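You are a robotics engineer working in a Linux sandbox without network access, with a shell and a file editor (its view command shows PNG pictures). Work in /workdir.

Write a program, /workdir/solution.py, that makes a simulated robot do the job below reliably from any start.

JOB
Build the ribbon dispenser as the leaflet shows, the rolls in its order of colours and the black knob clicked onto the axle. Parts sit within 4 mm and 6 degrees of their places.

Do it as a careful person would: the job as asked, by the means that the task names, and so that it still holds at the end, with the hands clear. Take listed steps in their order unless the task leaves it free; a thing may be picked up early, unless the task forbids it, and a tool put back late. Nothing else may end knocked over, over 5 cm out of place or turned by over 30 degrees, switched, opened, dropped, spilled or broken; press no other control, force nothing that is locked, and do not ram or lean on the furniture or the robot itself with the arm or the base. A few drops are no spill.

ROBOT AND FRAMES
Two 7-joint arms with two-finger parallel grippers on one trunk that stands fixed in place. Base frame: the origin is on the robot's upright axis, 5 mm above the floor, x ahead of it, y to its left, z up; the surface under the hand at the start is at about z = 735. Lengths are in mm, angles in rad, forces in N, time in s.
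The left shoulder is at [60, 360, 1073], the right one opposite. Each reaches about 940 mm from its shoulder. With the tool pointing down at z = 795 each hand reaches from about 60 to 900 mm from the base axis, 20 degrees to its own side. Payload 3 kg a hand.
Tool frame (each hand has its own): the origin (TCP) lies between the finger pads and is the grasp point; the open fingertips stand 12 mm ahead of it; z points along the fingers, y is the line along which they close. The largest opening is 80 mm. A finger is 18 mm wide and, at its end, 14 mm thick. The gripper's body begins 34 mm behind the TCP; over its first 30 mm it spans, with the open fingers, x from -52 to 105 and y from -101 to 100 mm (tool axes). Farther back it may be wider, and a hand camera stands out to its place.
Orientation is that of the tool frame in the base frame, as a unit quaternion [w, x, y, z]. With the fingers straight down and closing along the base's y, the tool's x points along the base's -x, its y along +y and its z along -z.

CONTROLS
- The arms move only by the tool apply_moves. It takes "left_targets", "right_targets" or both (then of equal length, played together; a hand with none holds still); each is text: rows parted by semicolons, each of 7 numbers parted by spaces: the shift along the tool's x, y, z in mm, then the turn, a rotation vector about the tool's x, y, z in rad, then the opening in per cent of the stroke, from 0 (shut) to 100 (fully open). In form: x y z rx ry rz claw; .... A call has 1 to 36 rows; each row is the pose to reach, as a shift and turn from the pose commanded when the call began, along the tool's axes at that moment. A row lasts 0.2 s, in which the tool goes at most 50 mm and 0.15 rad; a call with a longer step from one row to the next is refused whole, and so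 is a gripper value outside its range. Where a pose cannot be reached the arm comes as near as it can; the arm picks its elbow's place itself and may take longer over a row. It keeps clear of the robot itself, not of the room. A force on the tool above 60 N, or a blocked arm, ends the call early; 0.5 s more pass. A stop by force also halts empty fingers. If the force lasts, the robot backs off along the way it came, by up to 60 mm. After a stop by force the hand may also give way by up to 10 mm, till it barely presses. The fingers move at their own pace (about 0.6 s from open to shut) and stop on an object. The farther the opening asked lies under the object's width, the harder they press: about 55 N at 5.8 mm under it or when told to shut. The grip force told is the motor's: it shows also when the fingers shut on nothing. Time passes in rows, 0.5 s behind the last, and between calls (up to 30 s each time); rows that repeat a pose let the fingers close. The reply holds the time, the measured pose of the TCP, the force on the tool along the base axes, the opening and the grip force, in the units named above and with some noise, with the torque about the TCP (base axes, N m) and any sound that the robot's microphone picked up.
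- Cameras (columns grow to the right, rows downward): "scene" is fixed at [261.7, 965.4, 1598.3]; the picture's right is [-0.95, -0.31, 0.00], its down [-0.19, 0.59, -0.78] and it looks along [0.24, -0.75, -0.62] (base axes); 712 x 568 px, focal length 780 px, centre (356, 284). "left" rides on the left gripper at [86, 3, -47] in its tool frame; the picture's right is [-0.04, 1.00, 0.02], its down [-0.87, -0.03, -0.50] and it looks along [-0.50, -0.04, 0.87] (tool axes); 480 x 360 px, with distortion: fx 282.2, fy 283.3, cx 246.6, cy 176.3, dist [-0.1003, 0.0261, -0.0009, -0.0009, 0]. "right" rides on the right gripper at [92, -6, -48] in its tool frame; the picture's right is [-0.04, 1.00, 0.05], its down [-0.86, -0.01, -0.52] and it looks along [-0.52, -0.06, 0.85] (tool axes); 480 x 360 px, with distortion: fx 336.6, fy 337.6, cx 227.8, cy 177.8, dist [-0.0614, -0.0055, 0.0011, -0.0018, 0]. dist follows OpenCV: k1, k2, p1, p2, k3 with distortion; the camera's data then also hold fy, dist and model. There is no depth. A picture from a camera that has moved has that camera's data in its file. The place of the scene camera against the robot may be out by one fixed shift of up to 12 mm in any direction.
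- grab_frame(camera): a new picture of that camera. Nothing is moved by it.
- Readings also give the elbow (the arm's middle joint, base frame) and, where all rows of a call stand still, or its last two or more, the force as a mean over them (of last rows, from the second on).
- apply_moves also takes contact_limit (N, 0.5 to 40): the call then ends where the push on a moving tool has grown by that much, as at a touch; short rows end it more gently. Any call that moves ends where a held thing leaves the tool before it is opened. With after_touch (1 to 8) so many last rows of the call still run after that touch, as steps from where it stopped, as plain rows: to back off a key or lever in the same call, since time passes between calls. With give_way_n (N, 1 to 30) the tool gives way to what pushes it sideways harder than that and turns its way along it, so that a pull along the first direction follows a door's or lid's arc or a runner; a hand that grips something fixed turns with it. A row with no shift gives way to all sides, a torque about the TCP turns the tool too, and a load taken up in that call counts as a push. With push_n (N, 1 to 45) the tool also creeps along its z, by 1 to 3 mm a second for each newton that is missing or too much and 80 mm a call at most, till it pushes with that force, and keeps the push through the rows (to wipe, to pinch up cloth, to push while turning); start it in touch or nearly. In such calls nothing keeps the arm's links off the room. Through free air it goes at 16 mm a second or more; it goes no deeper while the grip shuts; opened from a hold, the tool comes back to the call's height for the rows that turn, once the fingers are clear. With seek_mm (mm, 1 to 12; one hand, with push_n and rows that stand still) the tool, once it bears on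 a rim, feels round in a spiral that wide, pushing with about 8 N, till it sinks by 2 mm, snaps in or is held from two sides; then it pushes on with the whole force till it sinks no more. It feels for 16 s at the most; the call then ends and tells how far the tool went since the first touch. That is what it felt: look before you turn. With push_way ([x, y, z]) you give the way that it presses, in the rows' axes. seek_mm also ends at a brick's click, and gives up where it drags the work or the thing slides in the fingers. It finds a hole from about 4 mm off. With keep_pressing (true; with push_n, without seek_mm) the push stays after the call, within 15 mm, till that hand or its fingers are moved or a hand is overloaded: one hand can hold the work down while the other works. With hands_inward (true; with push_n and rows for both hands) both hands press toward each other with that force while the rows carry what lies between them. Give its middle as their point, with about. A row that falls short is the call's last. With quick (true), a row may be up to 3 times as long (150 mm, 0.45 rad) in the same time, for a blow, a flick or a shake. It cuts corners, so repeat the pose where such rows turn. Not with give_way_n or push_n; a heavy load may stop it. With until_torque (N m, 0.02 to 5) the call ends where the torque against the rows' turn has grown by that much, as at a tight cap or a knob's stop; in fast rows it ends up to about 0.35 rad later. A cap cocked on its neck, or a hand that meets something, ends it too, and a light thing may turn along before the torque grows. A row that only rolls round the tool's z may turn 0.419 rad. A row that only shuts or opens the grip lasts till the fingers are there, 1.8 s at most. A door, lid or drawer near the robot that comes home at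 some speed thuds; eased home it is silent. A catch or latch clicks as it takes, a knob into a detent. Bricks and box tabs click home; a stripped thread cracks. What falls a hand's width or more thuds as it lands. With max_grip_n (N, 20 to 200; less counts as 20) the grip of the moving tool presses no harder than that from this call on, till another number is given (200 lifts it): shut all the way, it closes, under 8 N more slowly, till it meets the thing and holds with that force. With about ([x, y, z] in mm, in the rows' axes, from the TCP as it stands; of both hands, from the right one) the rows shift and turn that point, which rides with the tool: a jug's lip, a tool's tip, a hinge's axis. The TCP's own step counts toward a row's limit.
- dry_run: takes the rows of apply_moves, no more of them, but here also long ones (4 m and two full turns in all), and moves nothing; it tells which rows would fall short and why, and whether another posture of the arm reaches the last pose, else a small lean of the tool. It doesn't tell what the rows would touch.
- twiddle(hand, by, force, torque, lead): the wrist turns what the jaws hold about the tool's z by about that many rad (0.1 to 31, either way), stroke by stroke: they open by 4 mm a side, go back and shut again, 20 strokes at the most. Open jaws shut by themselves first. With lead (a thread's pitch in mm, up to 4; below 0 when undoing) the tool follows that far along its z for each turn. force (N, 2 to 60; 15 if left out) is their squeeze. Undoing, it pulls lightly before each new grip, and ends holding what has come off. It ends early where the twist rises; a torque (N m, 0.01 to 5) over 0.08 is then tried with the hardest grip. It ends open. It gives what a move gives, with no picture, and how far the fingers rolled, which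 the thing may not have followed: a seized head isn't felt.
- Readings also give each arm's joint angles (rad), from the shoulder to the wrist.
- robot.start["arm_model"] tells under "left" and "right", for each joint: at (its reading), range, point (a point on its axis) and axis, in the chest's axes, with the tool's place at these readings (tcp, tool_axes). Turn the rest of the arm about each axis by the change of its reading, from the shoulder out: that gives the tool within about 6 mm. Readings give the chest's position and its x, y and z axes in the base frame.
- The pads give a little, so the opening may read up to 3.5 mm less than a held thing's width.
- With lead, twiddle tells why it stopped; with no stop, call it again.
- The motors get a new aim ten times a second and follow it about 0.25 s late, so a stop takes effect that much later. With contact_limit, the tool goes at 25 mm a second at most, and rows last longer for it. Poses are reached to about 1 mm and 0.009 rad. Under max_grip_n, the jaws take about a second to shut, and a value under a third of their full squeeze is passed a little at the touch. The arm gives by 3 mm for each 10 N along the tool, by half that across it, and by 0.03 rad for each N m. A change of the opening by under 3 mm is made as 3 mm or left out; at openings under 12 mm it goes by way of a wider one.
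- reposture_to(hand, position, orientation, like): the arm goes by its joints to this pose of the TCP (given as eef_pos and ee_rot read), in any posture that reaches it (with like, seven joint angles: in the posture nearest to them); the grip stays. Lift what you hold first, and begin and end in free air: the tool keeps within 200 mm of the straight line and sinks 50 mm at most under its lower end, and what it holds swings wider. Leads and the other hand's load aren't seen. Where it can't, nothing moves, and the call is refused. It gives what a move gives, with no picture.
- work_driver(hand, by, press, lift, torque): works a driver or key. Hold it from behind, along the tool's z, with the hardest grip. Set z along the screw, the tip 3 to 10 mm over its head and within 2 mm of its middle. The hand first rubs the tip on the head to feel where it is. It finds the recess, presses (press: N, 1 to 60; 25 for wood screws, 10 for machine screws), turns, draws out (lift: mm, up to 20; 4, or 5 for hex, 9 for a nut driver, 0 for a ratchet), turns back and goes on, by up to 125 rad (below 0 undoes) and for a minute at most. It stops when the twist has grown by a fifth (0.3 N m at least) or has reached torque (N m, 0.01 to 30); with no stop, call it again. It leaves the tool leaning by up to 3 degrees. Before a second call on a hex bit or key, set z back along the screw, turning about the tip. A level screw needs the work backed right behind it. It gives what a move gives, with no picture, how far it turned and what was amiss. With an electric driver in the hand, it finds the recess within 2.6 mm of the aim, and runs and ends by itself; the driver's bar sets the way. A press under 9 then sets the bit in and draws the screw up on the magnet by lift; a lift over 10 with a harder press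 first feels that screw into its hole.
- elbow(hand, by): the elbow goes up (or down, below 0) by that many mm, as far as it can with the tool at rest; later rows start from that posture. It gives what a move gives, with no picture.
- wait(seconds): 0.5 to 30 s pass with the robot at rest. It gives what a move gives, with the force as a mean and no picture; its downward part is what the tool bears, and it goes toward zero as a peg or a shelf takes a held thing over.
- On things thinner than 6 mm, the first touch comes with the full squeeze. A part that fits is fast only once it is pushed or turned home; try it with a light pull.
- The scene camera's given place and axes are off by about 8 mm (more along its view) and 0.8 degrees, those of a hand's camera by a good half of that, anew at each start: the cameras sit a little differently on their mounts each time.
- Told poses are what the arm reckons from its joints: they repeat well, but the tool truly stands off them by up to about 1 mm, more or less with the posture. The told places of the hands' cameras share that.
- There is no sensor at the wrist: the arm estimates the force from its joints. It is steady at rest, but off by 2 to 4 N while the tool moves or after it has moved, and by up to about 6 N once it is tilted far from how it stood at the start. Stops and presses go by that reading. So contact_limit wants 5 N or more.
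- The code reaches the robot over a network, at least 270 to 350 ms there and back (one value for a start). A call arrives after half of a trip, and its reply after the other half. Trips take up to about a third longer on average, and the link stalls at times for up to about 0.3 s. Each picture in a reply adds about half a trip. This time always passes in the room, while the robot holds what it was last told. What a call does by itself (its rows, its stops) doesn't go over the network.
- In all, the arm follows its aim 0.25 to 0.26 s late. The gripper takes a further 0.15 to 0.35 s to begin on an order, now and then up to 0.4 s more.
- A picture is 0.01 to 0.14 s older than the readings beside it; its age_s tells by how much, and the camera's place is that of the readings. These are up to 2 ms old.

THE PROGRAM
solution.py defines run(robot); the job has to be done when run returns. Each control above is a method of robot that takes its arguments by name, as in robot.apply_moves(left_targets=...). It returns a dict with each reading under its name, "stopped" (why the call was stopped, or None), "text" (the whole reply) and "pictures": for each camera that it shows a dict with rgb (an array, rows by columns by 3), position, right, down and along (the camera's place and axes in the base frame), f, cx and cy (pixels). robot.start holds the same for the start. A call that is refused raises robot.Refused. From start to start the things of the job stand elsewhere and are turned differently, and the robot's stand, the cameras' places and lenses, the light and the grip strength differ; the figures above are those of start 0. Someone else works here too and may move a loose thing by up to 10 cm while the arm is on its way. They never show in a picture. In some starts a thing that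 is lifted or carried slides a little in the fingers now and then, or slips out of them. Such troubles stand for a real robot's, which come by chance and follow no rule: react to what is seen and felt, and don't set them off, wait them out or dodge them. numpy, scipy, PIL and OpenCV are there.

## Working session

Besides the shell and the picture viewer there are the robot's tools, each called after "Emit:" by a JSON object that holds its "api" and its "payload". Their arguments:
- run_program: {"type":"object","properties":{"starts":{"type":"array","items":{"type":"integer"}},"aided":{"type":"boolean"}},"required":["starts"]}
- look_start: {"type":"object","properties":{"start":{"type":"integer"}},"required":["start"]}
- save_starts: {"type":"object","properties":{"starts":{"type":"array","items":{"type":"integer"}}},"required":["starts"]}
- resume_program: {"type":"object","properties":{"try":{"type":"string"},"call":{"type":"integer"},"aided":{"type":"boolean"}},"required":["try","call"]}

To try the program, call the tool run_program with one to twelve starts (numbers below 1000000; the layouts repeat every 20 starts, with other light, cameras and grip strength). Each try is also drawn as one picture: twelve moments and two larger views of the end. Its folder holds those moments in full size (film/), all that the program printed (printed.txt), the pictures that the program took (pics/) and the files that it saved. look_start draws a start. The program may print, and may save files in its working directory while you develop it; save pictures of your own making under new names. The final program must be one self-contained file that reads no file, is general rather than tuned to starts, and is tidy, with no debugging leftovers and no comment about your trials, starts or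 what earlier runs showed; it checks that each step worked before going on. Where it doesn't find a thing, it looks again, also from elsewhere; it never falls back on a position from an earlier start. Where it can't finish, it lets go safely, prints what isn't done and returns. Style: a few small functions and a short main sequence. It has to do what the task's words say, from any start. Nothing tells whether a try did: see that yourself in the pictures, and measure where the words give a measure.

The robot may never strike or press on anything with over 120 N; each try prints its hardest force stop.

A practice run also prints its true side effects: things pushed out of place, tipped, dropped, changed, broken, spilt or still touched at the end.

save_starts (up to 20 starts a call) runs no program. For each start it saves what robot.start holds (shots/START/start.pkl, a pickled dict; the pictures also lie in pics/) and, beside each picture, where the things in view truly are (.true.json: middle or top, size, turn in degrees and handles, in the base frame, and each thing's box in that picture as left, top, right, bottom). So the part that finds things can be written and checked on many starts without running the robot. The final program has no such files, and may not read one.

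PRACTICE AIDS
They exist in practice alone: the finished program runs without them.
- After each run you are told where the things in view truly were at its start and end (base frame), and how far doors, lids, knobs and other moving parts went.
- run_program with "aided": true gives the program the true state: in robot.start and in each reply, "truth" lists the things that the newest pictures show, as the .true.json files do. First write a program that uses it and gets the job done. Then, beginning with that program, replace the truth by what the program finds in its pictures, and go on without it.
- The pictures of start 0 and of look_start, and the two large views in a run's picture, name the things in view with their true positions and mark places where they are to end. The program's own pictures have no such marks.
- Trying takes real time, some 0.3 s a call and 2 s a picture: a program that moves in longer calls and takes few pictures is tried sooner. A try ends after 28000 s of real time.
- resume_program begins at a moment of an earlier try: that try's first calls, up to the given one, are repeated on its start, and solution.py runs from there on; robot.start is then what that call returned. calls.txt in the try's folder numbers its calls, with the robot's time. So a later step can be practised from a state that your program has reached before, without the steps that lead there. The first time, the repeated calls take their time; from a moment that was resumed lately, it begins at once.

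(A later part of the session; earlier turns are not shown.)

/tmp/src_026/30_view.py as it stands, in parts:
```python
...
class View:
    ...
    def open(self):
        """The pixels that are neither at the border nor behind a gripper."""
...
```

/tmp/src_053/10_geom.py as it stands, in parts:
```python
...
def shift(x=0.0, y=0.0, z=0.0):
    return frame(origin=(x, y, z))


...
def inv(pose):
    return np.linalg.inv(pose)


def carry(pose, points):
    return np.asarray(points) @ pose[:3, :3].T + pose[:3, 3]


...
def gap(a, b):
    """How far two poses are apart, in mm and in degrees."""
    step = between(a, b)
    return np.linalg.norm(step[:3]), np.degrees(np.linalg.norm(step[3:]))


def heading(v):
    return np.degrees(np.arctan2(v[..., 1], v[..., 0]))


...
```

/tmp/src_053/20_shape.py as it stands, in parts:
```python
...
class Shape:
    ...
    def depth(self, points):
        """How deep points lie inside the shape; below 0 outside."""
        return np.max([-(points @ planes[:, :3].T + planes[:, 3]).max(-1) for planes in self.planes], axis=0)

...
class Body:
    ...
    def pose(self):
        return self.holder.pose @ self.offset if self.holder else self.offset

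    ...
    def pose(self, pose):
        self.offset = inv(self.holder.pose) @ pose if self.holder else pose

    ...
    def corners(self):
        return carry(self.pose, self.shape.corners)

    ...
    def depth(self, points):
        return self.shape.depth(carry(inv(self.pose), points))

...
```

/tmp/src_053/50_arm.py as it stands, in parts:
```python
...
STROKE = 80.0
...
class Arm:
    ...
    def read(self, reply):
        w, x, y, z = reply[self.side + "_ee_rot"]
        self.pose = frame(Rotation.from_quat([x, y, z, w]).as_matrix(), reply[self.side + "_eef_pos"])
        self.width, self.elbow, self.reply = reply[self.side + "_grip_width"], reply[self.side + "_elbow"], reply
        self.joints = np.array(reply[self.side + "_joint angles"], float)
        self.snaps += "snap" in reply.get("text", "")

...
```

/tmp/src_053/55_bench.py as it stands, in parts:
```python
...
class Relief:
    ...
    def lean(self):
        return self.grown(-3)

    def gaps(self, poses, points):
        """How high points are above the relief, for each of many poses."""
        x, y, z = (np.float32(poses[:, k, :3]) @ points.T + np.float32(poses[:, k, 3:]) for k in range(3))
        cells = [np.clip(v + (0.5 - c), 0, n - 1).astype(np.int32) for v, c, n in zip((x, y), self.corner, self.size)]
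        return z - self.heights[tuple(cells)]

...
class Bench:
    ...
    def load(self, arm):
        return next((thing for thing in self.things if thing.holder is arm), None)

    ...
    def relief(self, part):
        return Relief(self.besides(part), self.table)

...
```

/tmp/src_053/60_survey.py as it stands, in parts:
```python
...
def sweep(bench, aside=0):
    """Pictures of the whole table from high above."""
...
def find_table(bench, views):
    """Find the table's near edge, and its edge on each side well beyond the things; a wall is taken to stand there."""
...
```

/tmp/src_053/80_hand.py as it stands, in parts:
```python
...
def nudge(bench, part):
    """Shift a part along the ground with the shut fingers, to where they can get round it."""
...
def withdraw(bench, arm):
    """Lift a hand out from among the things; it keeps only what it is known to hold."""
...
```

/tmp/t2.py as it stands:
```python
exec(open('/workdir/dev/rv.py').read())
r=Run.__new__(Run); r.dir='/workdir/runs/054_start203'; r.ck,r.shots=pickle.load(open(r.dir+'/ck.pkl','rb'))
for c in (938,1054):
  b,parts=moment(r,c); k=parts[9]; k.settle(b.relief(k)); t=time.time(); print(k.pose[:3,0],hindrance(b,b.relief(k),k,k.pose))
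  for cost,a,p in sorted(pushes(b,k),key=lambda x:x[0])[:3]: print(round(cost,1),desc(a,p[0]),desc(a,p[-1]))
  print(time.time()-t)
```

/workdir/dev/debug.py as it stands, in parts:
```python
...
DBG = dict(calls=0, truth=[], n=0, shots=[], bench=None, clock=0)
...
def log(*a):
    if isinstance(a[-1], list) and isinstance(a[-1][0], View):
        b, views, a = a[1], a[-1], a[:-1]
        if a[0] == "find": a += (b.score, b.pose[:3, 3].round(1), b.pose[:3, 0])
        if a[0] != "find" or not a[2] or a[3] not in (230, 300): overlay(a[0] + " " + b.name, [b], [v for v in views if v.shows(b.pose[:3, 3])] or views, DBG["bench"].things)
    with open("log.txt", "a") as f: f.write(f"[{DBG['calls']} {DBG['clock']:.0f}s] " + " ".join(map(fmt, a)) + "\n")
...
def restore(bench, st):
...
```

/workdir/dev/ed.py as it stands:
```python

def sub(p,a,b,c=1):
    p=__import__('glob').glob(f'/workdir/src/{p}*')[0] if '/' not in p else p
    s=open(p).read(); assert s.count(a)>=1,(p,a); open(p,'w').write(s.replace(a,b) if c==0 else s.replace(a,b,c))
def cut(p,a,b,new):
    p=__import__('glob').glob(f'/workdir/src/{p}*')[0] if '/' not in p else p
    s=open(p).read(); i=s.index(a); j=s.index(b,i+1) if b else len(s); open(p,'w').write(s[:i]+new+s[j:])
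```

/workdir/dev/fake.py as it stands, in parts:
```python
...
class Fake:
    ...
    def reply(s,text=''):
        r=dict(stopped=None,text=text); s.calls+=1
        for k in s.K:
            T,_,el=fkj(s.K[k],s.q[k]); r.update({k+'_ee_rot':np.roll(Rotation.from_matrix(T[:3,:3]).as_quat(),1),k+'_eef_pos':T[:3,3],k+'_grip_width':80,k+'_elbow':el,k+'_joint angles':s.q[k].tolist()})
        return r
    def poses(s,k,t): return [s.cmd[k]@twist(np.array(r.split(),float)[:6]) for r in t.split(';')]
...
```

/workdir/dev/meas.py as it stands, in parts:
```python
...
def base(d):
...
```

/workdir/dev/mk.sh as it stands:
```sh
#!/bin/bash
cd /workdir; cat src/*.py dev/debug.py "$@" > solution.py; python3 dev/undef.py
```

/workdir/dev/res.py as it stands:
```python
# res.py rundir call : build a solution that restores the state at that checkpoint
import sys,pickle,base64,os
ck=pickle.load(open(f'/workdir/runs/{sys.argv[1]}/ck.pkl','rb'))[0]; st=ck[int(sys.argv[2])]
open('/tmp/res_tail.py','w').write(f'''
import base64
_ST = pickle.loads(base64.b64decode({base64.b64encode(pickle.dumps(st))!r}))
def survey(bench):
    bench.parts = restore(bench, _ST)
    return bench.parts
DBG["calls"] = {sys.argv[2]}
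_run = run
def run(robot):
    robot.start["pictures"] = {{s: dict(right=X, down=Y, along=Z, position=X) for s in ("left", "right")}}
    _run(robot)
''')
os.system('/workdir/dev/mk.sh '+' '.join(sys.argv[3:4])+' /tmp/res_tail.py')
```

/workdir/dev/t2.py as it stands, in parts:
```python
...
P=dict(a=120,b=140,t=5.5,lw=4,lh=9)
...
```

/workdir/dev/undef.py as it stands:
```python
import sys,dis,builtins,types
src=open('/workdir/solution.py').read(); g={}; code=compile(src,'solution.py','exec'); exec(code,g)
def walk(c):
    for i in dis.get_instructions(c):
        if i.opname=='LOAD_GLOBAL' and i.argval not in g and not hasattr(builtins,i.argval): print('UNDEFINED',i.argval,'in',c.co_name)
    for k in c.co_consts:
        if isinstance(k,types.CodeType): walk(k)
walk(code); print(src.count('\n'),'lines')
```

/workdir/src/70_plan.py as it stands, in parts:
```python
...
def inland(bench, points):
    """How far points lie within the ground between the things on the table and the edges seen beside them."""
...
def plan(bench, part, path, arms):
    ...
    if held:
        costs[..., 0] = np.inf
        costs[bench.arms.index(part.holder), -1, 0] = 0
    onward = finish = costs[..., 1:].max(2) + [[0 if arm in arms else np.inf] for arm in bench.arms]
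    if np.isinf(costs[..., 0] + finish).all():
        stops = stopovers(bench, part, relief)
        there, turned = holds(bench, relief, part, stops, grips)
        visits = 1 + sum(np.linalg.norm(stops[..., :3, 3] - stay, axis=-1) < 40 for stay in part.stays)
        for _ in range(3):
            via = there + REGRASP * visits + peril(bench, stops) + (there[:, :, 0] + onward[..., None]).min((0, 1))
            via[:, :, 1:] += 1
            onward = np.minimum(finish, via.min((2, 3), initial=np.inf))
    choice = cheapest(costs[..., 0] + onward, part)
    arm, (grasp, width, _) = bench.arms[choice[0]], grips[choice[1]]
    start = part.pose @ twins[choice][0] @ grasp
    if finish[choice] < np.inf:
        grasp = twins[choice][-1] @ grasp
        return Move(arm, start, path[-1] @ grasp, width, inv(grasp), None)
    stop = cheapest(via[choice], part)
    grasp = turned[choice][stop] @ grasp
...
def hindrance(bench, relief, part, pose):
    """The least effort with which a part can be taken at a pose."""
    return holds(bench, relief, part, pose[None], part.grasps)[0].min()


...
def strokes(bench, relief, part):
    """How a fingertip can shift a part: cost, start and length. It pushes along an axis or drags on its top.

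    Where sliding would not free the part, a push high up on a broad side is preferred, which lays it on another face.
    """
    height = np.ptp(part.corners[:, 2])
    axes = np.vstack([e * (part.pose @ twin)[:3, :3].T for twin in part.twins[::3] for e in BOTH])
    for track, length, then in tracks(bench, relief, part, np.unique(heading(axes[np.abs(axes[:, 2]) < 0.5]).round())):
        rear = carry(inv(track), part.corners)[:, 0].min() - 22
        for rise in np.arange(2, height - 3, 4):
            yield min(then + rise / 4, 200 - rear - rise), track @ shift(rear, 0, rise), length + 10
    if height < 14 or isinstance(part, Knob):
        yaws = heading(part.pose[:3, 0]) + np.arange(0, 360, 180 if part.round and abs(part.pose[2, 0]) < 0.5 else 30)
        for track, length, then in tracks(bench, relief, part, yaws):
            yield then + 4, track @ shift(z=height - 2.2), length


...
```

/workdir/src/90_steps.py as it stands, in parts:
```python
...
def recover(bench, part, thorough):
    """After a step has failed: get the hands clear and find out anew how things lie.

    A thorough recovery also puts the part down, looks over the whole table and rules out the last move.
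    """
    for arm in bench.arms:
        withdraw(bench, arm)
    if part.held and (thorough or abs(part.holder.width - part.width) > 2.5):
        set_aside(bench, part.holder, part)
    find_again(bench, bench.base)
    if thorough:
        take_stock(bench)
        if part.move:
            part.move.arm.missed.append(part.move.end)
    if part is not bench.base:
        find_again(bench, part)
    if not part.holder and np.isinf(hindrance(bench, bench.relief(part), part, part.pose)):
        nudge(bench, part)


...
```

```bash
cd /workdir && cat >> /tmp/t2.py <<'E'
rel=b.relief(k); print(k.pose[:3,3],b.table,k.corners[:,2].min(), carry(inv(b.base.pose),k.pose[:3,3]))
for cost,start,length in strokes(b,rel,k): print(round(cost,1),start[:3,3].round(),round(heading(start[:,0])),length)
yaw=heading(k.pose[:3,0])
for x in (5,20,30,35,40,50): P=shift(*(x*k.pose[:3,0]))@k.pose; print(x,rel.lean.gaps(P[None],k.points).min(),hindrance(b,rel,k,P),inland(b,P[:3,3]))
E
python3 /tmp/t2.py | tail -n +11
```

```text
[672.7  -38.95 742.02] 730.9999976316359 731.000023752871 [46.71 54.11 11.02]
8.7 [655. -11. 733.] -58 45
9.7 [655. -11. 737.] -58 45
10.7 [655. -11. 741.] -58 45
11.7 [655. -11. 745.] -58 45
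12.7 [655. -11. 749.] -58 45
5.3 [655. -11. 733.] -58 80
6.3 [655. -11. 737.] -58 80
7.3 [655. -11. 741.] -58 80
8.3 [655. -11. 745.] -58 80
9.3 [655. -11. 749.] -58 80
228.7 [647. -55. 733.] 32 45
224.7 [647. -55. 737.] 32 45
220.7 [647. -55. 741.] 32 45
216.7 [647. -55. 745.] 32 45
212.7 [647. -55. 749.] 32 45
inf [673. -39. 751.] 32 35
5 6.1035156e-05 inf 170.02350679422074
20 0.00012207031 inf 183.05580667336454
30 0.00018310547 inf 191.7440065927936
35 0.00018310547 inf 196.08810655250824
40 0.00024414062 inf 200.43220651222276
50 0.00030517578 inf 209.12040643165204
```

```bash
cd /workdir && python3 - <<'E'
exec(open('/workdir/dev/ed.py').read())
sub('70','''            yield then + 4, track @ shift(z=height - 2.2), length
''','''            yield min(then + 4, 400 + bench.base.depth(carry(track, length * X))), track @ shift(z=height - 2.2), length
''')
sub('70','''    Where sliding would not free the part, a push high up on a broad side is preferred, which lays it on another face.
''','''    Where sliding would not free the part, a push high up on a broad side is preferred, which lays it on another face;
    the last resort is to drag it away from the base.
''')
sub('90','''    if not part.holder and np.isinf(hindrance(bench, bench.relief(part), part, part.pose)):
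        nudge(bench, part)
''','''    for _ in range(3):
        if not part.holder and np.isinf(hindrance(bench, bench.relief(part), part, part.pose)):
            nudge(bench, part)
''')
E
python3 /tmp/t2.py | head -4; python3 dev/res.py 2>/dev/null; python3 - <<'E'
import pickle,base64,os
shots=pickle.load(open('/workdir/runs/054_start203/ck.pkl','rb'))[1]; st=[s for s in shots if s[0]<=938][-1][4]
open('/tmp/res_tail.py','w').write(f'''
import base64
_ST = pickle.loads(base64.b64decode({base64.b64encode(pickle.dumps(st))!r}))
def survey(bench):
    bench.parts = restore(bench, _ST)
    for a in bench.arms: a.aim = a.pose
    for a in bench.arms: withdraw(bench, a)
    find_table(bench, sweep(bench))
    return bench.parts
DBG["calls"] = 826
_run = run
def run(robot):
    robot.start["pictures"] = {{s: dict(right=X, down=Y, along=Z, position=X) for s in ("left", "right")}}
    _run(robot)
''')
os.system('/workdir/dev/mk.sh /tmp/res_tail.py')
E
```

```text
[ 0.86  0.51 -0.  ] inf
364.2 l(672,-39,763 y0 l-0 d651 r79) l(702,-22,763 y0 l-0 d667 r76)
364.2 r(672,-39,763 y0 l-0 d611 r-72) r(702,-22,763 y0 l-0 d646 r-72)
inf l(655,-11,745 y-60 l-0 d625 r17) l(678,-50,745 y-60 l-0 d664 r19)
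2254 lines
```

Emit:
{"api": "resume_program", "payload": {"try": "052_start203", "call": 826, "aided": true}}

```text
start 203: the program ran to its end; ended at 2133 s after 218 calls; force stops 0; side effects: none; picture: runs/055_start203/film.png
truly, at the start (base frame, mm): ribbon dispenser base middle [608.0, 47.0, 746.0], turned -18.0 degrees; ribbon roll middle [714.0, 209.0, 764.0], turned 168.0 degrees; ribbon roll middle [605.0, 301.0, 765.0], turned 131.0 degrees; ribbon roll middle [611.0, 355.0, 764.0], turned 174.0 degrees; ribbon roll middle [725.0, 315.0, 764.0], turned 174.0 degrees; ribbon roll middle [720.0, 262.0, 764.0], turned 174.0 degrees; ribbon roll middle [600.0, 249.0, 764.0], turned 174.0 degrees; wooden cheek middle [764.0, -224.0, 779.0], turned 86.0 degrees; wooden cheek middle [758.0, -306.0, 779.0], turned 86.0 degrees; steel axle middle [655.0, -283.0, 745.0], turned 9.0 degrees; wooden rail middle [547.0, -285.0, 750.0], turned 107.0 degrees; black end knob middle [767.0, -377.0, 745.0], turned 12.0 degrees; parts board middle [660.0, 282.0, 744.0], turned -96.0 degrees; parts board middle [673.0, -269.0, 741.0], turned -94.0 degrees; folded blue t-shirt middle [608.0, 698.0, 762.0], turned -87.0 degrees
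truly, at the end (base frame, mm): ribbon dispenser base middle [615.0, 16.0, 746.0], turned -95.0 degrees; ribbon roll middle [629.0, 82.0, 769.0], turned 175.0 degrees; ribbon roll middle [626.0, 54.0, 769.0], turned 175.0 degrees; ribbon roll middle [624.0, 28.0, 769.0], turned 175.0 degrees; ribbon roll middle [622.0, 1.0, 768.0], turned -5.0 degrees; ribbon roll middle [619.0, -26.0, 769.0], turned -5.0 degrees; ribbon roll middle [617.0, -51.0, 768.0], turned -5.0 degrees; wooden cheek middle [615.0, -72.0, 783.0], turned 85.0 degrees; wooden cheek middle [630.0, 103.0, 783.0], turned 85.0 degrees; steel axle middle [623.0, 14.0, 767.0], turned -5.0 degrees; wooden rail middle [624.0, 15.0, 821.0], turned 85.0 degrees; parts board middle [661.0, 282.0, 744.0], turned -96.0 degrees
Trying again, as no way was found to take the knob.
The ribbon dispenser is built.
```

```bash
cd /workdir && d=$(ls -d runs/*_start203 | tail -1); echo $d; grep -v "follow\|squeeze" $d/log.txt | cut -c1-190
```

```text
runs/055_start203
[857 1741s] edges [750.  838.    2.5] [ 750. -696. -178.] [473.   0.  92.]
[858 1746s] checkpoint 289
[858 1746s] TROUBLE no way was found to take the knob
[871 1767s] find base s0.84 e[-0.3 -0.1 -0.1] True 25 0.30 [622.8  12.2 730.7] [-0.09 -1.   -0.  ]
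[882 1788s] find knob s0.69 e[-0.4 -0.  -0.8] True 25 0.50 [672.6 -39.  741.2] [ 0.84  0.53 -0.05]
[885 1794s]    hole -1.00 -0.54 0.84
[885 1794s] nudge knob s0.69 e[-0.4 -0.   0. ] [672.64 -39.02 762.85] [702.22 -20.32 762.85]
[893 1819s]    move: {'contact_limit': 11} stopped in row 4 (left hand): touch;  l[-1.3   1.7   2.9  -0.29 -0.18  0.07][680. -38. 768.]
[906 1842s] find knob s0.62 e[-0.2 -0.5 -1.1] True 25 0.53 [677.8 -40.5 740.9] [0.84 0.55 0.  ]
[909 1849s]    hole -1.00 -0.68 0.99
[909 1849s] nudge knob s0.62 e[-0.2 -0.5  0. ] [677.78 -40.48 762.85] [707.12 -21.4  762.85]
[917 1874s]    move: {'contact_limit': 11} stopped in row 7 (left hand): touch;  l[ 0.3   1.8   1.5  -0.15 -0.04  0.06][695. -30. 768.]
[930 1899s] find knob s0.69 e[ 0.6  0.6 -0.6] True 25 0.43 [689.6 -34.4 741.4] [-0.83 -0.55 -0.09]
[933 1906s]    hole 1.00 0.61 0.98
[936 1913s] checkpoint 289
[936 1913s] plan knob w17 r(694,-41,750 y-56 l45 d675 r-105)>r(570,-250,759 y-210 l-0 d447 r93) via
[940 1922s] pick knob s0.87 e[-0.2  0.1  0. ] (0.92 0.02)
[949 1943s] grip knob s0.87 e[ 0.8 -0.2  0.7] 17.00
[963 1969s] find knob s0.78 e[-0.1  0.4 -0.2] True 25 0.53 [ 567.9 -248.6  747.8] [-0.49 -0.87 -0.01]
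[966 1978s]    hole 1.00 0.70 0.00
[966 1978s] plan knob w22 l(570,-245,751 y-119 l-25 d693 r-43)>l(632,120,771 y-95 l-25 d526 r-47)
[971 1989s] pick knob s0.89 e[-0.   0.7 -0.2] (0.30 0.14)
[979 2004s] grip knob s0.89 e[-0.5 -0.1 -0.4] 21.50
[984 2012s] sight base s0.88 e[-0.6  0.4  0.2] [-0.4 -0.3 -0.   0.  -0.   0. ]
[984 2012s] grip knob s0.89 e[-0.5 -0.1 -0.3] 21.50
[988 2026s] backed [0.74 0.51 0.33]
[989 2026s]    at [-22.2   0.6  -0.1   0.1  -0.1  -0.1]
[990 2029s]    move: {'contact_limit': 11} heard: snap l[ 0.2   8.   -0.8   0.01 -0.22  0.13][632. 120. 771.]
[992 2029s] in [-1.5 -1.  -0.4  0.2  0.2  0.1] base s0.76 e[ 0.5 -2.4  0.2]
[1004 2052s] check knob s0.23 e[-0.1 -0.6  0.7] 0.89 [-0.5 -0.  -0.3 -0.  -0.  -0. ] [0.85, 0.84, 0.85, 0.49, 0.22, 0.22, 0.14]
[1007 2061s] checkpoint 289
[1007 2061s] plan rail w22 r(750,-38,746 y-253 l0 d678 r37)>r(622,-0,829 y85 l0 d580 r7)
[1011 2067s] pick rail s0.98 e[ 0.5 -0.8 -0.5] (0.36 0.07)
[1019 2081s] grip rail s0.92 e[-0.5  0.3  0.5] [-0.   0.  -0.  -0.   0.1  0. ] 1 22.00
[1024 2091s] sight base s0.87 e[-0.2 -0.6  0.2] [ 0.4 -0.1 -0.   0.  -0.  -0. ]
[1024 2091s] grip rail s0.96 e[ 0.4 -0.5  0. ] [-0.  -0.   0.   0.   0.  -0.1] 2 22.00
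[1025 2096s]    at [-0.6 -0.3 20.8  0.1  0.  -0.2]
[1028 2098s] in [-0.2  0.5  1.6  0.2  0.  -0.2] base s0.89 e[-0.1 -0.5  0.2]
[1038 2118s] check rail s0.44 e[-0.8 -0.5 -0.9] 0.89 [-0.2  0.3  0.4  0.3  0.   0. ] [1.02, 0.93, 0.93, 0.81, 0.37, 0.39, 0.35]
[1044 2132s] cpu 56.41 rss 289
```

```bash
cd /workdir && ls runs | tail -2 && rm -rf /tmp/src_055 && cp -r src /tmp/src_055 && cat > dev/drop.py <<'E'

# practice only: the program itself lets go of parts on their way, to exercise the recovery
_rng, _due = np.random.default_rng(), {}
_ODDS = dict(Base=0.3, Cheek=0.5, Roll=0.3, Axle=0.7, Knob=1.0, Rail=0.7)
_send = Arm.send
def _dropping(self, poses, **options):
    part = DBG["bench"].load(self)
    if part and part.name not in _due: _due[part.name] = _rng.random() < _ODDS[type(part).__name__]
    if part and _due[part.name] and not options and len(poses) > 5 and gap(self.aim, poses[-1])[0] > 60 and _rng.random() < 0.7:
        _due[part.name], k = False, int(_rng.integers(1, len(poses) - 1))
        if _send(self, poses[:k]):
            self.opening = min(self.width + 15, STROKE); _send(self, poses[k:k + 3])
            log("DROP", part.name, self.pose[:3, 3].round(), carry(inv(DBG["bench"].base.pose), self.pose[:3, 3]).round())
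            _send(self, [shift(z=z) @ self.aim for z in (20, 40)]); self.opening = 0; _send(self, [self.aim] * 3)
            self.reply["stopped"] = "practice drop"
        return False
    return _send(self, poses, **options)
Arm.send = _dropping
E
dev/mk.sh dev/drop.py
```

```text
054_start203
055_start203
2258 lines
```

Emit:
{"api": "run_program", "payload": {"starts": [227,230,231,233,238], "aided": true}}

```text
start 227: the program ran to its end; ended at 3346 s after 1618 calls; force stops 0; side effects: none; picture: runs/056_start227/film.png
truly, at the start (base frame, mm): ribbon dispenser base middle [701.0, -54.0, 756.0], turned -137.0 degrees; ribbon roll middle [701.0, 293.0, 772.0], turned -150.0 degrees; ribbon roll middle [767.0, 181.0, 772.0], turned 156.0 degrees; ribbon roll middle [680.0, 249.0, 772.0], turned -166.0 degrees; ribbon roll middle [722.0, 337.0, 773.0], turned 73.0 degrees; ribbon roll middle [788.0, 225.0, 772.0], turned 160.0 degrees; ribbon roll middle [809.0, 269.0, 772.0], turned -164.0 degrees; wooden cheek middle [809.0, -302.0, 786.0], turned 86.0 degrees; wooden cheek middle [804.0, -376.0, 786.0], turned 86.0 degrees; steel axle middle [683.0, -359.0, 754.0], turned 167.0 degrees; wooden rail middle [601.0, -334.0, 757.0], turned -61.0 degrees; black end knob middle [771.0, -429.0, 755.0], turned 15.0 degrees; parts board middle [726.0, -343.0, 751.0], turned -94.0 degrees; parts board middle [743.0, 260.0, 754.0], turned -115.0 degrees
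truly, at the end (base frame, mm): ribbon dispenser base middle [645.0, 4.0, 756.0], turned -85.0 degrees; ribbon roll middle [647.0, 65.0, 776.0], turned 5.0 degrees; ribbon roll middle [649.0, 42.0, 776.0], turned 5.0 degrees; ribbon roll middle [652.0, 17.0, 776.0], turned 5.0 degrees; ribbon roll middle [654.0, -7.0, 776.0], turned 5.0 degrees; ribbon roll middle [656.0, -31.0, 776.0], turned 5.0 degrees; ribbon roll middle [658.0, -56.0, 776.0], turned 5.0 degrees; wooden cheek middle [645.0, 85.0, 790.0], turned 95.0 degrees; wooden cheek middle [660.0, -74.0, 790.0], turned -85.0 degrees; steel axle middle [654.0, 4.0, 775.0], turned -175.0 degrees; wooden rail middle [654.0, 6.0, 824.0], turned -85.0 degrees
Trying again, as the right arm fell short (practice drop).
Trying again, as no way was found to take the right cheek.
Trying again, as no way was found to take the right cheek.
Trying again, as no way was found to take the right cheek.
Trying again, as no way was found to take the right cheek.
Trying again, as no way was found to take the right cheek.
Trying again, as the left arm fell short (practice drop).
Trying again, as the left arm fell short (practice drop).
Trying again, as the left arm fell short (practice drop).
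Trying again, as the right arm fell short (practice drop).
Trying again, as the right arm fell short (practice drop).
The ribbon dispenser is built.

start 230: the program ran to its end; ended at 1920 s after 942 calls; force stops 0; side effects: none; picture: runs/056_start230/film.png
truly, at the start (base frame, mm): ribbon dispenser base middle [675.0, -32.0, 749.0], turned 105.0 degrees; ribbon roll middle [796.0, 224.0, 766.0], turned 58.0 degrees; ribbon roll middle [789.0, 274.0, 766.0], turned 50.0 degrees; ribbon roll middle [675.0, 284.0, 766.0], turned 9.0 degrees; ribbon roll middle [682.0, 234.0, 766.0], turned 12.0 degrees; ribbon roll middle [803.0, 174.0, 766.0], turned -73.0 degrees; ribbon roll middle [689.0, 183.0, 766.0], turned 48.0 degrees; wooden cheek middle [757.0, -335.0, 780.0], turned 87.0 degrees; wooden cheek middle [753.0, -413.0, 780.0], turned 87.0 degrees; steel axle middle [651.0, -381.0, 752.0], turned 177.0 degrees; wooden rail middle [598.0, -473.0, 750.0], turned 86.0 degrees; black end knob middle [785.0, -290.0, 748.0], turned -9.0 degrees; parts board middle [672.0, -379.0, 744.0], turned -93.0 degrees; parts board middle [737.0, 228.0, 747.0], turned -82.0 degrees
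truly, at the end (base frame, mm): ribbon dispenser base middle [626.0, -54.0, 749.0], turned -105.0 degrees; ribbon roll middle [650.0, 5.0, 770.0], turned -15.0 degrees; ribbon roll middle [643.0, -19.0, 769.0], turned -15.0 degrees; ribbon roll middle [636.0, -44.0, 770.0], turned -15.0 degrees; ribbon roll middle [630.0, -68.0, 769.0], turned -15.0 degrees; ribbon roll middle [623.0, -93.0, 770.0], turned -15.0 degrees; ribbon roll middle [617.0, -117.0, 770.0], turned -15.0 degrees; wooden cheek middle [612.0, -136.0, 784.0], turned 75.0 degrees; wooden cheek middle [655.0, 25.0, 784.0], turned -105.0 degrees; steel axle middle [633.0, -57.0, 769.0], turned 165.0 degrees; wooden rail middle [633.0, -56.0, 820.0], turned 75.0 degrees; black end knob middle [659.0, 39.0, 769.0], turned -15.0 degrees; parts board middle [671.0, -379.0, 744.0], turned -93.0 degrees
Trying again, as the right arm fell short (practice drop).
Trying again, as the left arm fell short (practice drop).
Trying again, as the left arm fell short (practice drop).
Trying again, as the right arm fell short (practice drop).
The ribbon dispenser is built.

start 231: the program ran to its end; ended at 4590 s after 2452 calls; force stops 76, the hardest at 113 N; side effects: ribbon axle on the floor; picture: runs/056_start231/film.png
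truly, at the start (base frame, mm): ribbon dispenser base middle [756.0, -157.0, 760.0], turned -147.0 degrees; ribbon roll middle [783.0, 93.0, 778.0], turned -22.0 degrees; ribbon roll middle [679.0, 177.0, 778.0], turned 166.0 degrees; ribbon roll middle [791.0, 193.0, 778.0], turned -7.0 degrees; ribbon roll middle [787.0, 143.0, 778.0], turned -7.0 degrees; ribbon roll middle [675.0, 127.0, 778.0], turned 5.0 degrees; ribbon roll middle [683.0, 227.0, 778.0], turned -132.0 degrees; wooden cheek middle [807.0, -415.0, 792.0], turned 99.0 degrees; wooden cheek middle [813.0, -468.0, 792.0], turned 88.0 degrees; steel axle middle [712.0, -438.0, 764.0], turned 178.0 degrees; wooden rail middle [606.0, -471.0, 763.0], turned 75.0 degrees; black end knob middle [832.0, -518.0, 760.0], turned 48.0 degrees; parts board middle [732.0, -436.0, 755.0], turned -92.0 degrees; parts board middle [731.0, 161.0, 758.0], turned -95.0 degrees
truly, at the end (base frame, mm): ribbon dispenser base middle [675.0, -78.0, 760.0], turned -110.0 degrees; ribbon roll middle [704.0, -22.0, 781.0], turned 160.0 degrees; ribbon roll middle [695.0, -46.0, 781.0], turned -20.0 degrees; ribbon roll middle [687.0, -70.0, 781.0], turned 160.0 degrees; ribbon roll middle [678.0, -93.0, 781.0], turned 160.0 degrees; ribbon roll middle [670.0, -117.0, 781.0], turned 160.0 degrees; ribbon roll middle [661.0, -140.0, 781.0], turned -20.0 degrees; wooden cheek middle [711.0, -3.0, 795.0], turned 70.0 degrees; wooden cheek middle [655.0, -159.0, 795.0], turned 70.0 degrees; steel axle middle [141.0, -514.0, 13.0], turned 71.0 degrees; wooden rail middle [606.0, -471.0, 763.0], turned 75.0 degrees; black end knob middle [832.0, -518.0, 760.0], turned 48.0 degrees
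Trying again, as the right arm fell short (practice drop).
Trying again, as the left arm fell short (practice drop).
Trying again, as the right arm fell short (practice drop).
Trying again, as the axle was not found.
Trying again, as the axle was not found.
Trying again, as the axle is not where it was seen.
Trying again, as the right arm found no way.
Trying again, as the axle was not found.
Not finished, as the axle is not where it was seen. Not in place: axle, knob, rail.

start 233: the program ran to its end; ended at 3970 s after 2057 calls; force stops 0; side effects: ribbon rail on the floor; picture: runs/056_start233/film.png
truly, at the start (base frame, mm): ribbon dispenser base middle [774.0, -12.0, 758.0], turned -106.0 degrees; ribbon roll middle [618.0, 380.0, 774.0], turned -2.0 degrees; ribbon roll middle [715.0, 252.0, 774.0], turned 6.0 degrees; ribbon roll middle [614.0, 332.0, 774.0], turned -3.0 degrees; ribbon roll middle [610.0, 284.0, 774.0], turned -3.0 degrees; ribbon roll middle [718.0, 300.0, 774.0], turned -48.0 degrees; ribbon roll middle [722.0, 348.0, 774.0], turned 7.0 degrees; wooden cheek middle [758.0, -213.0, 788.0], turned 103.0 degrees; wooden cheek middle [775.0, -284.0, 788.0], turned 103.0 degrees; steel axle middle [667.0, -296.0, 756.0], turned 156.0 degrees; wooden rail middle [553.0, -248.0, 759.0], turned 114.0 degrees; black end knob middle [774.0, -396.0, 752.0], turned -82.0 degrees; parts board middle [664.0, 316.0, 756.0], turned -94.0 degrees; parts board middle [692.0, -276.0, 753.0], turned -77.0 degrees
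truly, at the end (base frame, mm): ribbon dispenser base middle [624.0, 15.0, 758.0], turned -85.0 degrees; ribbon roll middle [626.0, 75.0, 778.0], turned -175.0 degrees; ribbon roll middle [628.0, 51.0, 778.0], turned -175.0 degrees; ribbon roll middle [630.0, 27.0, 778.0], turned -175.0 degrees; ribbon roll middle [633.0, 4.0, 778.0], turned -175.0 degrees; ribbon roll middle [635.0, -20.0, 778.0], turned -175.0 degrees; ribbon roll middle [637.0, -44.0, 778.0], turned 5.0 degrees; wooden cheek middle [639.0, -63.0, 792.0], turned 95.0 degrees; wooden cheek middle [624.0, 95.0, 792.0], turned 95.0 degrees; steel axle middle [632.0, 15.0, 777.0], turned -175.0 degrees; wooden rail middle [168.0, -163.0, 9.0], turned -138.0 degrees; parts board middle [664.0, 316.0, 756.0], turned -94.0 degrees
Trying again, as the right arm fell short (practice drop).
Trying again, as the right arm fell short (practice drop).
Trying again, as the right arm fell short (practice drop).
Trying again, as the right arm fell short (practice drop).
Trying again, as no way was found to take the rail.
Trying again, as no way was found to take the rail.
Trying again, as no way was found to take the rail.
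Trying again, as no way was found to take the rail.
Trying again, as no way was found to take the rail.
Trying again, as the rail was not found.
Not finished, as no way was found to take the rail. Not in place: rail.

start 238: the program ran to its end; ended at 4898 s after 2489 calls; force stops 0; side effects: ribbon rail on the floor; picture: runs/056_start238/film.png
truly, at the start (base frame, mm): ribbon dispenser base middle [688.0, -116.0, 746.0], turned -15.0 degrees; ribbon roll middle [682.0, 254.0, 763.0], turned 155.0 degrees; ribbon roll middle [681.0, 151.0, 764.0], turned 146.0 degrees; ribbon roll middle [795.0, 227.0, 763.0], turned 179.0 degrees; ribbon roll middle [794.0, 124.0, 763.0], turned 140.0 degrees; ribbon roll middle [681.0, 202.0, 763.0], turned 146.0 degrees; ribbon roll middle [795.0, 175.0, 763.0], turned 174.0 degrees; wooden cheek middle [825.0, -397.0, 778.0], turned 85.0 degrees; wooden cheek middle [818.0, -476.0, 778.0], turned 85.0 degrees; steel axle middle [716.0, -441.0, 750.0], turned 175.0 degrees; wooden rail middle [604.0, -415.0, 747.0], turned 96.0 degrees; black end knob middle [811.0, -368.0, 745.0], turned 25.0 degrees; parts board middle [735.0, 189.0, 744.0], turned -91.0 degrees; parts board middle [737.0, -440.0, 741.0], turned -95.0 degrees
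truly, at the end (base frame, mm): ribbon dispenser base middle [626.0, -49.0, 746.0], turned -86.0 degrees; ribbon roll middle [632.0, -10.0, 767.0], turned 3.0 degrees; ribbon roll middle [634.0, -36.0, 767.0], turned 4.0 degrees; ribbon roll middle [635.0, -62.0, 767.0], turned 4.0 degrees; ribbon roll middle [637.0, -87.0, 767.0], turned 4.0 degrees; ribbon roll middle [638.0, -113.0, 767.0], turned 4.0 degrees; ribbon roll middle [630.0, 16.0, 767.0], turned 170.0 degrees; wooden cheek middle [639.0, -132.0, 782.0], turned -86.0 degrees; wooden cheek middle [629.0, 36.0, 782.0], turned 94.0 degrees; steel axle middle [633.0, -50.0, 766.0], turned -176.0 degrees; wooden rail middle [632.0, -63.0, -3.0], turned 158.0 degrees
Trying again, as the right arm fell short (practice drop).
Trying again, as the right arm fell short (practice drop).
Trying again, as the left arm fell short (practice drop).
Trying again, as the right arm fell short (practice drop).
Trying again, as no way was found to take the rail.
Trying again, as no way was found to take the rail.
Trying again, as no way was found to take the rail.
Trying again, as no way was found to take the rail.
Trying again, as no way was found to take the rail.
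Not finished, as no way was found to take the rail. Not in place: rail.
```

```bash
cd /workdir && grep -H DROP runs/056_*/log.txt | sed 's#runs/056_start##;s#/log.txt:# #'; echo; n=$(grep -n "DROP axle" runs/056_start231/log.txt | cut -d: -f1); tail -n +$((n-6)) runs/056_start231/log.txt | grep -v "follow" | cut -c1-250 | head -70
```

```text
227 [221 486s] DROP right cheek [ 694. -154.  942.] [157.  30. 200.]
227 [906 1937s] DROP green roll [662.  28. 902.] [-26.  11. 159.]
227 [1110 2341s] DROP orange roll [673.  66. 902.] [-63.  26. 158.]
227 [1208 2531s] DROP purple roll [648.  62. 872.] [-61.  -0. 128.]
227 [1340 2792s] DROP axle [ 676. -281.  872.] [283.   0. 130.]
227 [1461 3043s] DROP knob [ 751. -365.  902.] [376.  67. 159.]
230 [215 478s] DROP right cheek [ 682. -238.  935.] [157.  98. 200.]
230 [324 700s] DROP orange roll [686. 172. 894.] [-239.  -10.  160.]
230 [550 1160s] DROP purple roll [752. 199. 894.] [-282.   46.  160.]
230 [759 1583s] DROP knob [ 775. -138.  894.] [ 39. 158. 160.]
231 [178 387s] DROP left cheek [717. -41. 947.] [-49.  22. 201.]
231 [642 1403s] DROP yellow roll [687.  67. 906.] [-140.  -46.  158.]
231 [809 1751s] DROP axle [ 584. -356.  877.] [292.   0. 131.]
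233 [175 399s] DROP left cheek [ 715. -136.  945.] [153.  72. 200.]
233 [265 577s] DROP right cheek [ 686. -127.  945.] [141.  43. 200.]
233 [600 1249s] DROP axle [ 656. -269.  875.] [280.   0. 130.]
233 [713 1474s] DROP knob [ 697. -295.  875.] [313.  39. 128.]
238 [253 567s] DROP left cheek [ 803. -437.  932.] [400. 139. 200.]
238 [353 776s] DROP right cheek [ 801. -364.  933.] [325. 146. 200.]
238 [777 1660s] DROP knob [ 653. -190.  862.] [143.   9. 130.]
238 [957 2017s] DROP rail [634. -48. 896.] [ -0.  -0. 163.]

[798 1727s] find axle s0.77 e[-0.6 -0.   0.4] True 25 0.56 [ 711.4 -438.   764.4] [-0.03 -1.   -0.  ]
[798 1727s] plan axle w21 r(708,-532,766 y88 l-25 d618 r73)>r(645,-184,783 y70 l-25 d493 r29)
[801 1737s] pick axle s0.84 e[-0.7 -0.7  0.4] (0.71 0.07)
[809 1751s]    move: {} heard: thud r[ 2.1   0.7   1.2  -0.32 -0.1  -0.01][ 584. -356.  877.]
[809 1751s] DROP axle [ 584. -356.  877.] [292.   0. 131.]
[810 1752s]    move: {} heard: thud r[ 2.6   1.2   0.4  -0.19  0.01 -0.02][ 584. -355.  917.]
[811 1754s] TROUBLE the right arm fell short (practice drop)
[824 1772s] find base s0.90 e[0.2 0.1 0.1] True 25 0.26 [682.4 -80.5 745.8] [-0.34 -0.94 -0.  ]
[833 1788s] find axle s0.32 e[472.9 234.  767.5] False 25 0.11 [ 613.9 -280.   780.5] [0.24 0.91 0.33]
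[842 1807s] find axle s0.52 e[585.6 393.3 790.6] False 150 0.18 [ 726.6 -120.7  803.6] [-0.9   0.3  -0.31]
[878 1880s] find axle s0.37 e[520.6 381.1 786.6] False 60 0.16 [ 661.6 -132.9  799.6] [0.25 0.97 0.  ]
[913 1942s] find axle s0.38 e[836.   14.6 812. ] False 60 0.23 [ 977.  -499.4  825. ] [ 0.13  0.99 -0.1 ]
[944 2000s]    move: {} stops so far: 1, the hardest at 68 N | stopped in row 10 (right hand): the force on the tool passed its limit at 68 N (the readings are from after the stop); =measured r[-0.5   7.2   1.9  -0.66 -0.01 -0.49][ 582. -727.  980.]
[946 2002s]    move: {} stops so far: 2, the hardest at 68 N | stopped in row 4 (right hand): the force on the tool passed its limit at 65 N (the readings are from after the stop); =measured r[-3.4   9.9   4.1  -0.78 -0.03 -0.84][ 578. -724.  978.]
[955 2010s]    move: {} stops so far: 3, the hardest at 68 N | stopped in row 3 (right hand): the force on the tool passed its limit at 60 N (the readings are from after the stop); =measured r[-0.2   3.3   1.   -0.4   0.02 -0.17][ 539. -720.  968.]
[957 2012s]    move: {} stops so far: 4, the hardest at 68 N | stopped in row 5 (right hand): the force on the tool passed its limit at 65 N (the readings are from after the stop); =measured r[-1.3   7.    0.3  -0.69 -0.14 -0.46][ 546. -719.  968.]
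[959 2014s]    move: {} stops so far: 5, the hardest at 68 N | stopped in row 4 (right hand): the force on the tool passed its limit at 60 N (the readings are from after the stop); =measured r[-1.4   6.8   2.4  -0.62 -0.21 -0.39][ 551. -719.  970.]
[961 2016s]    move: {} stops so far: 6, the hardest at 76 N | stopped in row 5 (right hand): the force on the tool passed its limit at 76 N (the readings are from after the stop); =measured r[-4.5   7.6   0.   -0.54 -0.47 -0.34][ 562. -720.  972.]
[963 2018s]    move: {} stops so far: 7, the hardest at 76 N | stopped in row 4 (right hand): the force on the tool passed its limit at 74 N (the readings are from after the stop); =measured r[-3.   10.3   3.6  -1.12 -0.25 -0.4 ][ 560. -722.  971.]
[965 2020s]    move: {} stops so far: 8, the hardest at 76 N | stopped in row 4 (right hand): the force on the tool passed its limit at 60 N (the readings are from after the stop); =measured r[-2.2   8.3   0.9  -0.65 -0.1  -0.36][ 559. -722.  973.]
[965 2020s] TROUBLE the axle was not found
[980 2039s] find base s0.90 e[0.3 0.6 0.1] True 25 0.27 [682.5 -80.  745.8] [-0.34 -0.94 -0.  ]
[1015 2094s] find axle s0.38 e[469.6 263.4 749.7] False 25 0.14 [ 610.6 -250.6  762.7] [ 0.18  0.98 -0.  ]
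[1024 2113s] find axle s0.47 e[444.3  79.  756.4] False 150 0.16 [ 585.3 -435.   769.4] [-0.12 -0.99  0.1 ]
[1060 2186s] find axle s0.42 e[607.9 371.3 834.3] False 60 0.18 [ 748.9 -142.7  847.3] [-0.89  0.26 -0.38]
[1095 2252s] find axle s0.54 e[786.8 303.6 920.1] True 60 0.32 [ 927.8 -210.4  933.1] [-0.91 -0.02  0.41]
[1128 2314s]    move: {} stops so far: 9, the hardest at 81 N | stopped in row 3 (right hand): the force on the tool passed its limit at 81 N (the readings are from after the stop); =measured r[-1.2   6.7   1.3  -0.69  0.04 -0.31][ 572. -724.  980.]
[1135 2320s]    move: {} stops so far: 10, the hardest at 81 N | stopped in row 6 (right hand): the force on the tool passed its limit at 60 N (the readings are from after the stop); =measured r[-0.3   4.4   0.8  -0.52  0.08 -0.16][ 551. -718.  972.]
[1137 2323s]    move: {} stops so far: 11, the hardest at 81 N | stopped in row 5 (right hand): the force on the tool passed its limit at 60 N (the readings are from after the stop); =measured r[-0.5   5.1  -0.1  -0.6  -0.1  -0.16][ 556. -718.  972.]
[1139 2324s]    move: {} stops so far: 12, the hardest at 81 N | stopped in row 4 (right hand): the force on the tool passed its limit at 62 N (the readings are from after the stop); =measured r[-3.1   7.    0.1  -0.66 -0.53 -0.33][ 558. -718.  972.]
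[1141 2327s]    move: {} stops so far: 13, the hardest at 81 N | stopped in row 5 (right hand): the force on the tool passed its limit at 71 N (the readings are from after the stop); =measured r[-4.6   9.9   1.7  -0.92 -0.3  -0.58][ 565. -721.  972.]
[1143 2328s]    move: {} stops so far: 14, the hardest at 92 N | stopped in row 4 (right hand): the force on the tool passed its limit at 92 N (the readings are from after the stop); =measured r[-5.9  11.3   2.9  -1.14 -0.38 -0.59][ 560. -721.  972.]
[1145 2330s]    move: {} stops so far: 15, the hardest at 92 N | stopped in row 4 (right hand): the force on the tool passed its limit at 87 N (the readings are from after the stop); =measured r[-5.3  12.4   2.8  -0.96 -0.34 -0.52][ 566. -720.  975.]
[1156 2345s] find axle s0.49 e[786.4 319.3 903.4] False 25 0.28 [ 927.4 -194.7  916.4] [-0.95  0.11  0.3 ]
[1165 2362s] find axle s0.49 e[799.2 302.3 831.4] False 25 0.23 [ 940.2 -211.7  844.4] [ 0.4  -0.86 -0.32]
[1174 2378s] find axle s0.43 e[789.1 316.1 911.9] False 150 0.27 [ 930.1 -197.9  924.9] [-0.92  0.07  0.39]
[1209 2442s] find axle s0.39 e[799.  238.7 914.1] False 60 0.23 [ 940.  -275.3  927.1] [-0.82 -0.49  0.31]
[1284 2571s]    move: {} stops so far: 16, the hardest at 92 N | stopped in row 6 (right hand): the force on the tool passed its limit at 60 N (the readings are from after the stop); =measured r[ 2.3   2.1   1.2  -0.23  0.18  0.03][ 603. -747.  984.]
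[1286 2573s]    move: {} stops so far: 17, the hardest at 92 N | stopped in row 5 (right hand): the force on the tool passed its limit at 81 N (the readings are from after the stop); =measured r[-0.7   3.   -0.5  -0.29 -0.16 -0.04][ 594. -740.  981.]
[1294 2581s]    move: {} stops so far: 18, the hardest at 92 N | stopped in row 3 (right hand): the force on the tool passed its limit at 77 N (the readings are from after the stop); =measured r[-2.6   6.9  -0.2  -0.63 -0.21 -0.65][ 542. -725.  965.]
[1294 2581s] TROUBLE the axle was not found
[1309 2600s] find base s0.87 e[0.2 0.2 0.3] True 25 0.27 [682.4 -80.4 746. ] [-0.34 -0.94 -0.  ]
[1318 2618s] find axle s0.46 e[799.  297.9 885.3] False 25 0.26 [ 940.  -216.1  898.3] [-0.57 -0.76  0.31]
[1327 2633s] find axle s0.57 e[794.  342.3 911.9] True 150 0.29 [ 935.  -171.7  924.9] [-0.89  0.33  0.32]
[1362 2698s] find axle s0.43 e[887.4   3.2 803.9] False 60 0.25 [1028.4 -510.8  816.9] [-0.37  0.93  0.  ]
[1396 2762s]    move: {} stops so far: 19, the hardest at 92 N | stopped in row 6 (right hand): the force on the tool passed its limit at 60 N (the readings are from after the stop); =measured r[ 1.2   5.   -0.2  -0.46 -0.03 -0.33][ 812. -711.  908.]
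[1399 2765s] find axle s0.29 e[867.   10.7 808.4] False 60 0.25 [1008.  -503.3  821.4] [-0.16  0.99  0.04]
[1434 2825s] find axle s0.58 e[765.1 295.5 781.1] True 60 0.34 [ 906.1 -218.5  794.1] [-0.21  0.97  0.12]
[1443 2841s] find axle s0.52 e[797.1 355.1 891.1] False 25 0.29 [ 938.1 -158.9  904.1] [0.78 0.62 0.07]
[1446 2850s] checkpoint 974
[1446 2850s] plan axle w21 r(852,-140,955 y-201 l21 d681 r86)>r(645,-184,781 y-110 l40 d483 r-137)
[1450 2858s] pick axle s0.19 e[794.  342.3 911.9] (0.00 0.00)
[1450 2858s] TROUBLE the axle is not where it was seen
[1464 2880s] find base s0.88 e[0.1 0.1 0.2] True 25 0.25 [682.4 -80.5 745.9] [-0.34 -0.94 -0.  ]
[1499 2935s] find axle s0.49 e[781.9 361.9 895.4] False 25 0.29 [ 922.9 -152.1  908.4] [0.85 0.52 0.03]
[1508 2948s] find axle s0.56 e[768.5 203.4 787.3] True 150 0.42 [ 909.5 -310.6  800.3] [-0.13 -0.96  0.25]
[1543 3014s] find axle s0.49 e[784.8 375.8 898. ] False 60 0.24 [ 925.8 -138.2  911. ] [ 0.93  0.36 -0.03]
[1578 3082s] find axle s0.62 e[803.6 243.2 903.1] True 60 0.26 [ 944.6 -270.8  916.1] [-0.9   0.36  0.25]
[1612 3144s]    move: {} stops so far: 20, the hardest at 92 N | stopped in row 5 (right hand): the force on the tool passed its limit at 74 N (the readings are from after the stop); =measured r[ 1.8   4.6  -1.7  -0.5  -0.05 -0.2 ][ 763. -730.  938.]
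[1614 3146s]    move: {} stops so far: 21, the hardest at 102 N | stopped in row 5 (right hand): the force on the tool passed its limit at 102 N (the readings are from after the stop); =measured r[ 0.2   4.   -2.2  -0.57 -0.08 -0.19][ 754. -729.  937
[1616 3148s]    move: {} stops so far: 22, the hardest at 102 N | stopped in row 4 (right hand): the force on the tool passed its limit at 69 N (the readings are from after the stop); =measured r[ 1.4   4.5  -2.5  -0.53 -0.14 -0.29][ 752. -728.  932.
[1618 3150s]    move: {} stops so far: 23, the hardest at 102 N | stopped in row 4 (right hand): the force on the tool passed its limit at 75 N (the readings are from after the stop); =measured r[ 0.8   6.5  -3.1  -0.47 -0.15 -0.24][ 746. -724.  933.
[1620 3152s]    move: {} stops so far: 24, the hardest at 113 N | stopped in row 4 (right hand): the force on the tool passed its limit at 113 N (the readings are from after the stop); =measured r[-0.2  13.    1.7  -0.91 -0.01 -0.8 ][ 734. -722.  935
[1622 3154s]    move: {} stops so far: 25, the hardest at 113 N | stopped in row 4 (right hand): the force on the tool passed its limit at 65 N (the readings are from after the stop); =measured r[-3.    8.5  -1.9  -0.47 -0.42 -0.8 ][ 728. -717.  939.
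[1631 3164s] find axle s0.47 e[790.1 187.3 877.2] False 25 0.28 [ 931.1 -326.7  890.2] [-0.91  0.3   0.29]
[1631 3164s] nudge axle s0.47 e[768.5 203.4 787.3] [ 941.9  -315.12  791.69] [ 862.68 -303.99  791.69]
[1647 3209s] find axle s0.32 e[708.9 227.8 799.8] False 25 0.21 [ 849.9 -286.2  812.8] [-0.6   0.73  0.33]
[1656 3226s] find axle s0.58 e[785.4 149.6 897.7] True 150 0.27 [ 926.4 -364.4  910.7] [ 0.92 -0.04 -0.39]
[1691 3293s] find axle s0.50 e[784.9 375.7 896. ] False 60 0.22 [ 925.9 -138.3  909. ] [0.92 0.38 0.  ]
[1725 3358s]    move: {} stops so far: 26, the hardest at 113 N | stopped in row 6 (right hand): the force on the tool passed its limit at 60 N (the readings are from after the stop); =measured r[-0.5   5.2   0.9  -0.39  0.   -0.03][ 519. -712.  982.
```

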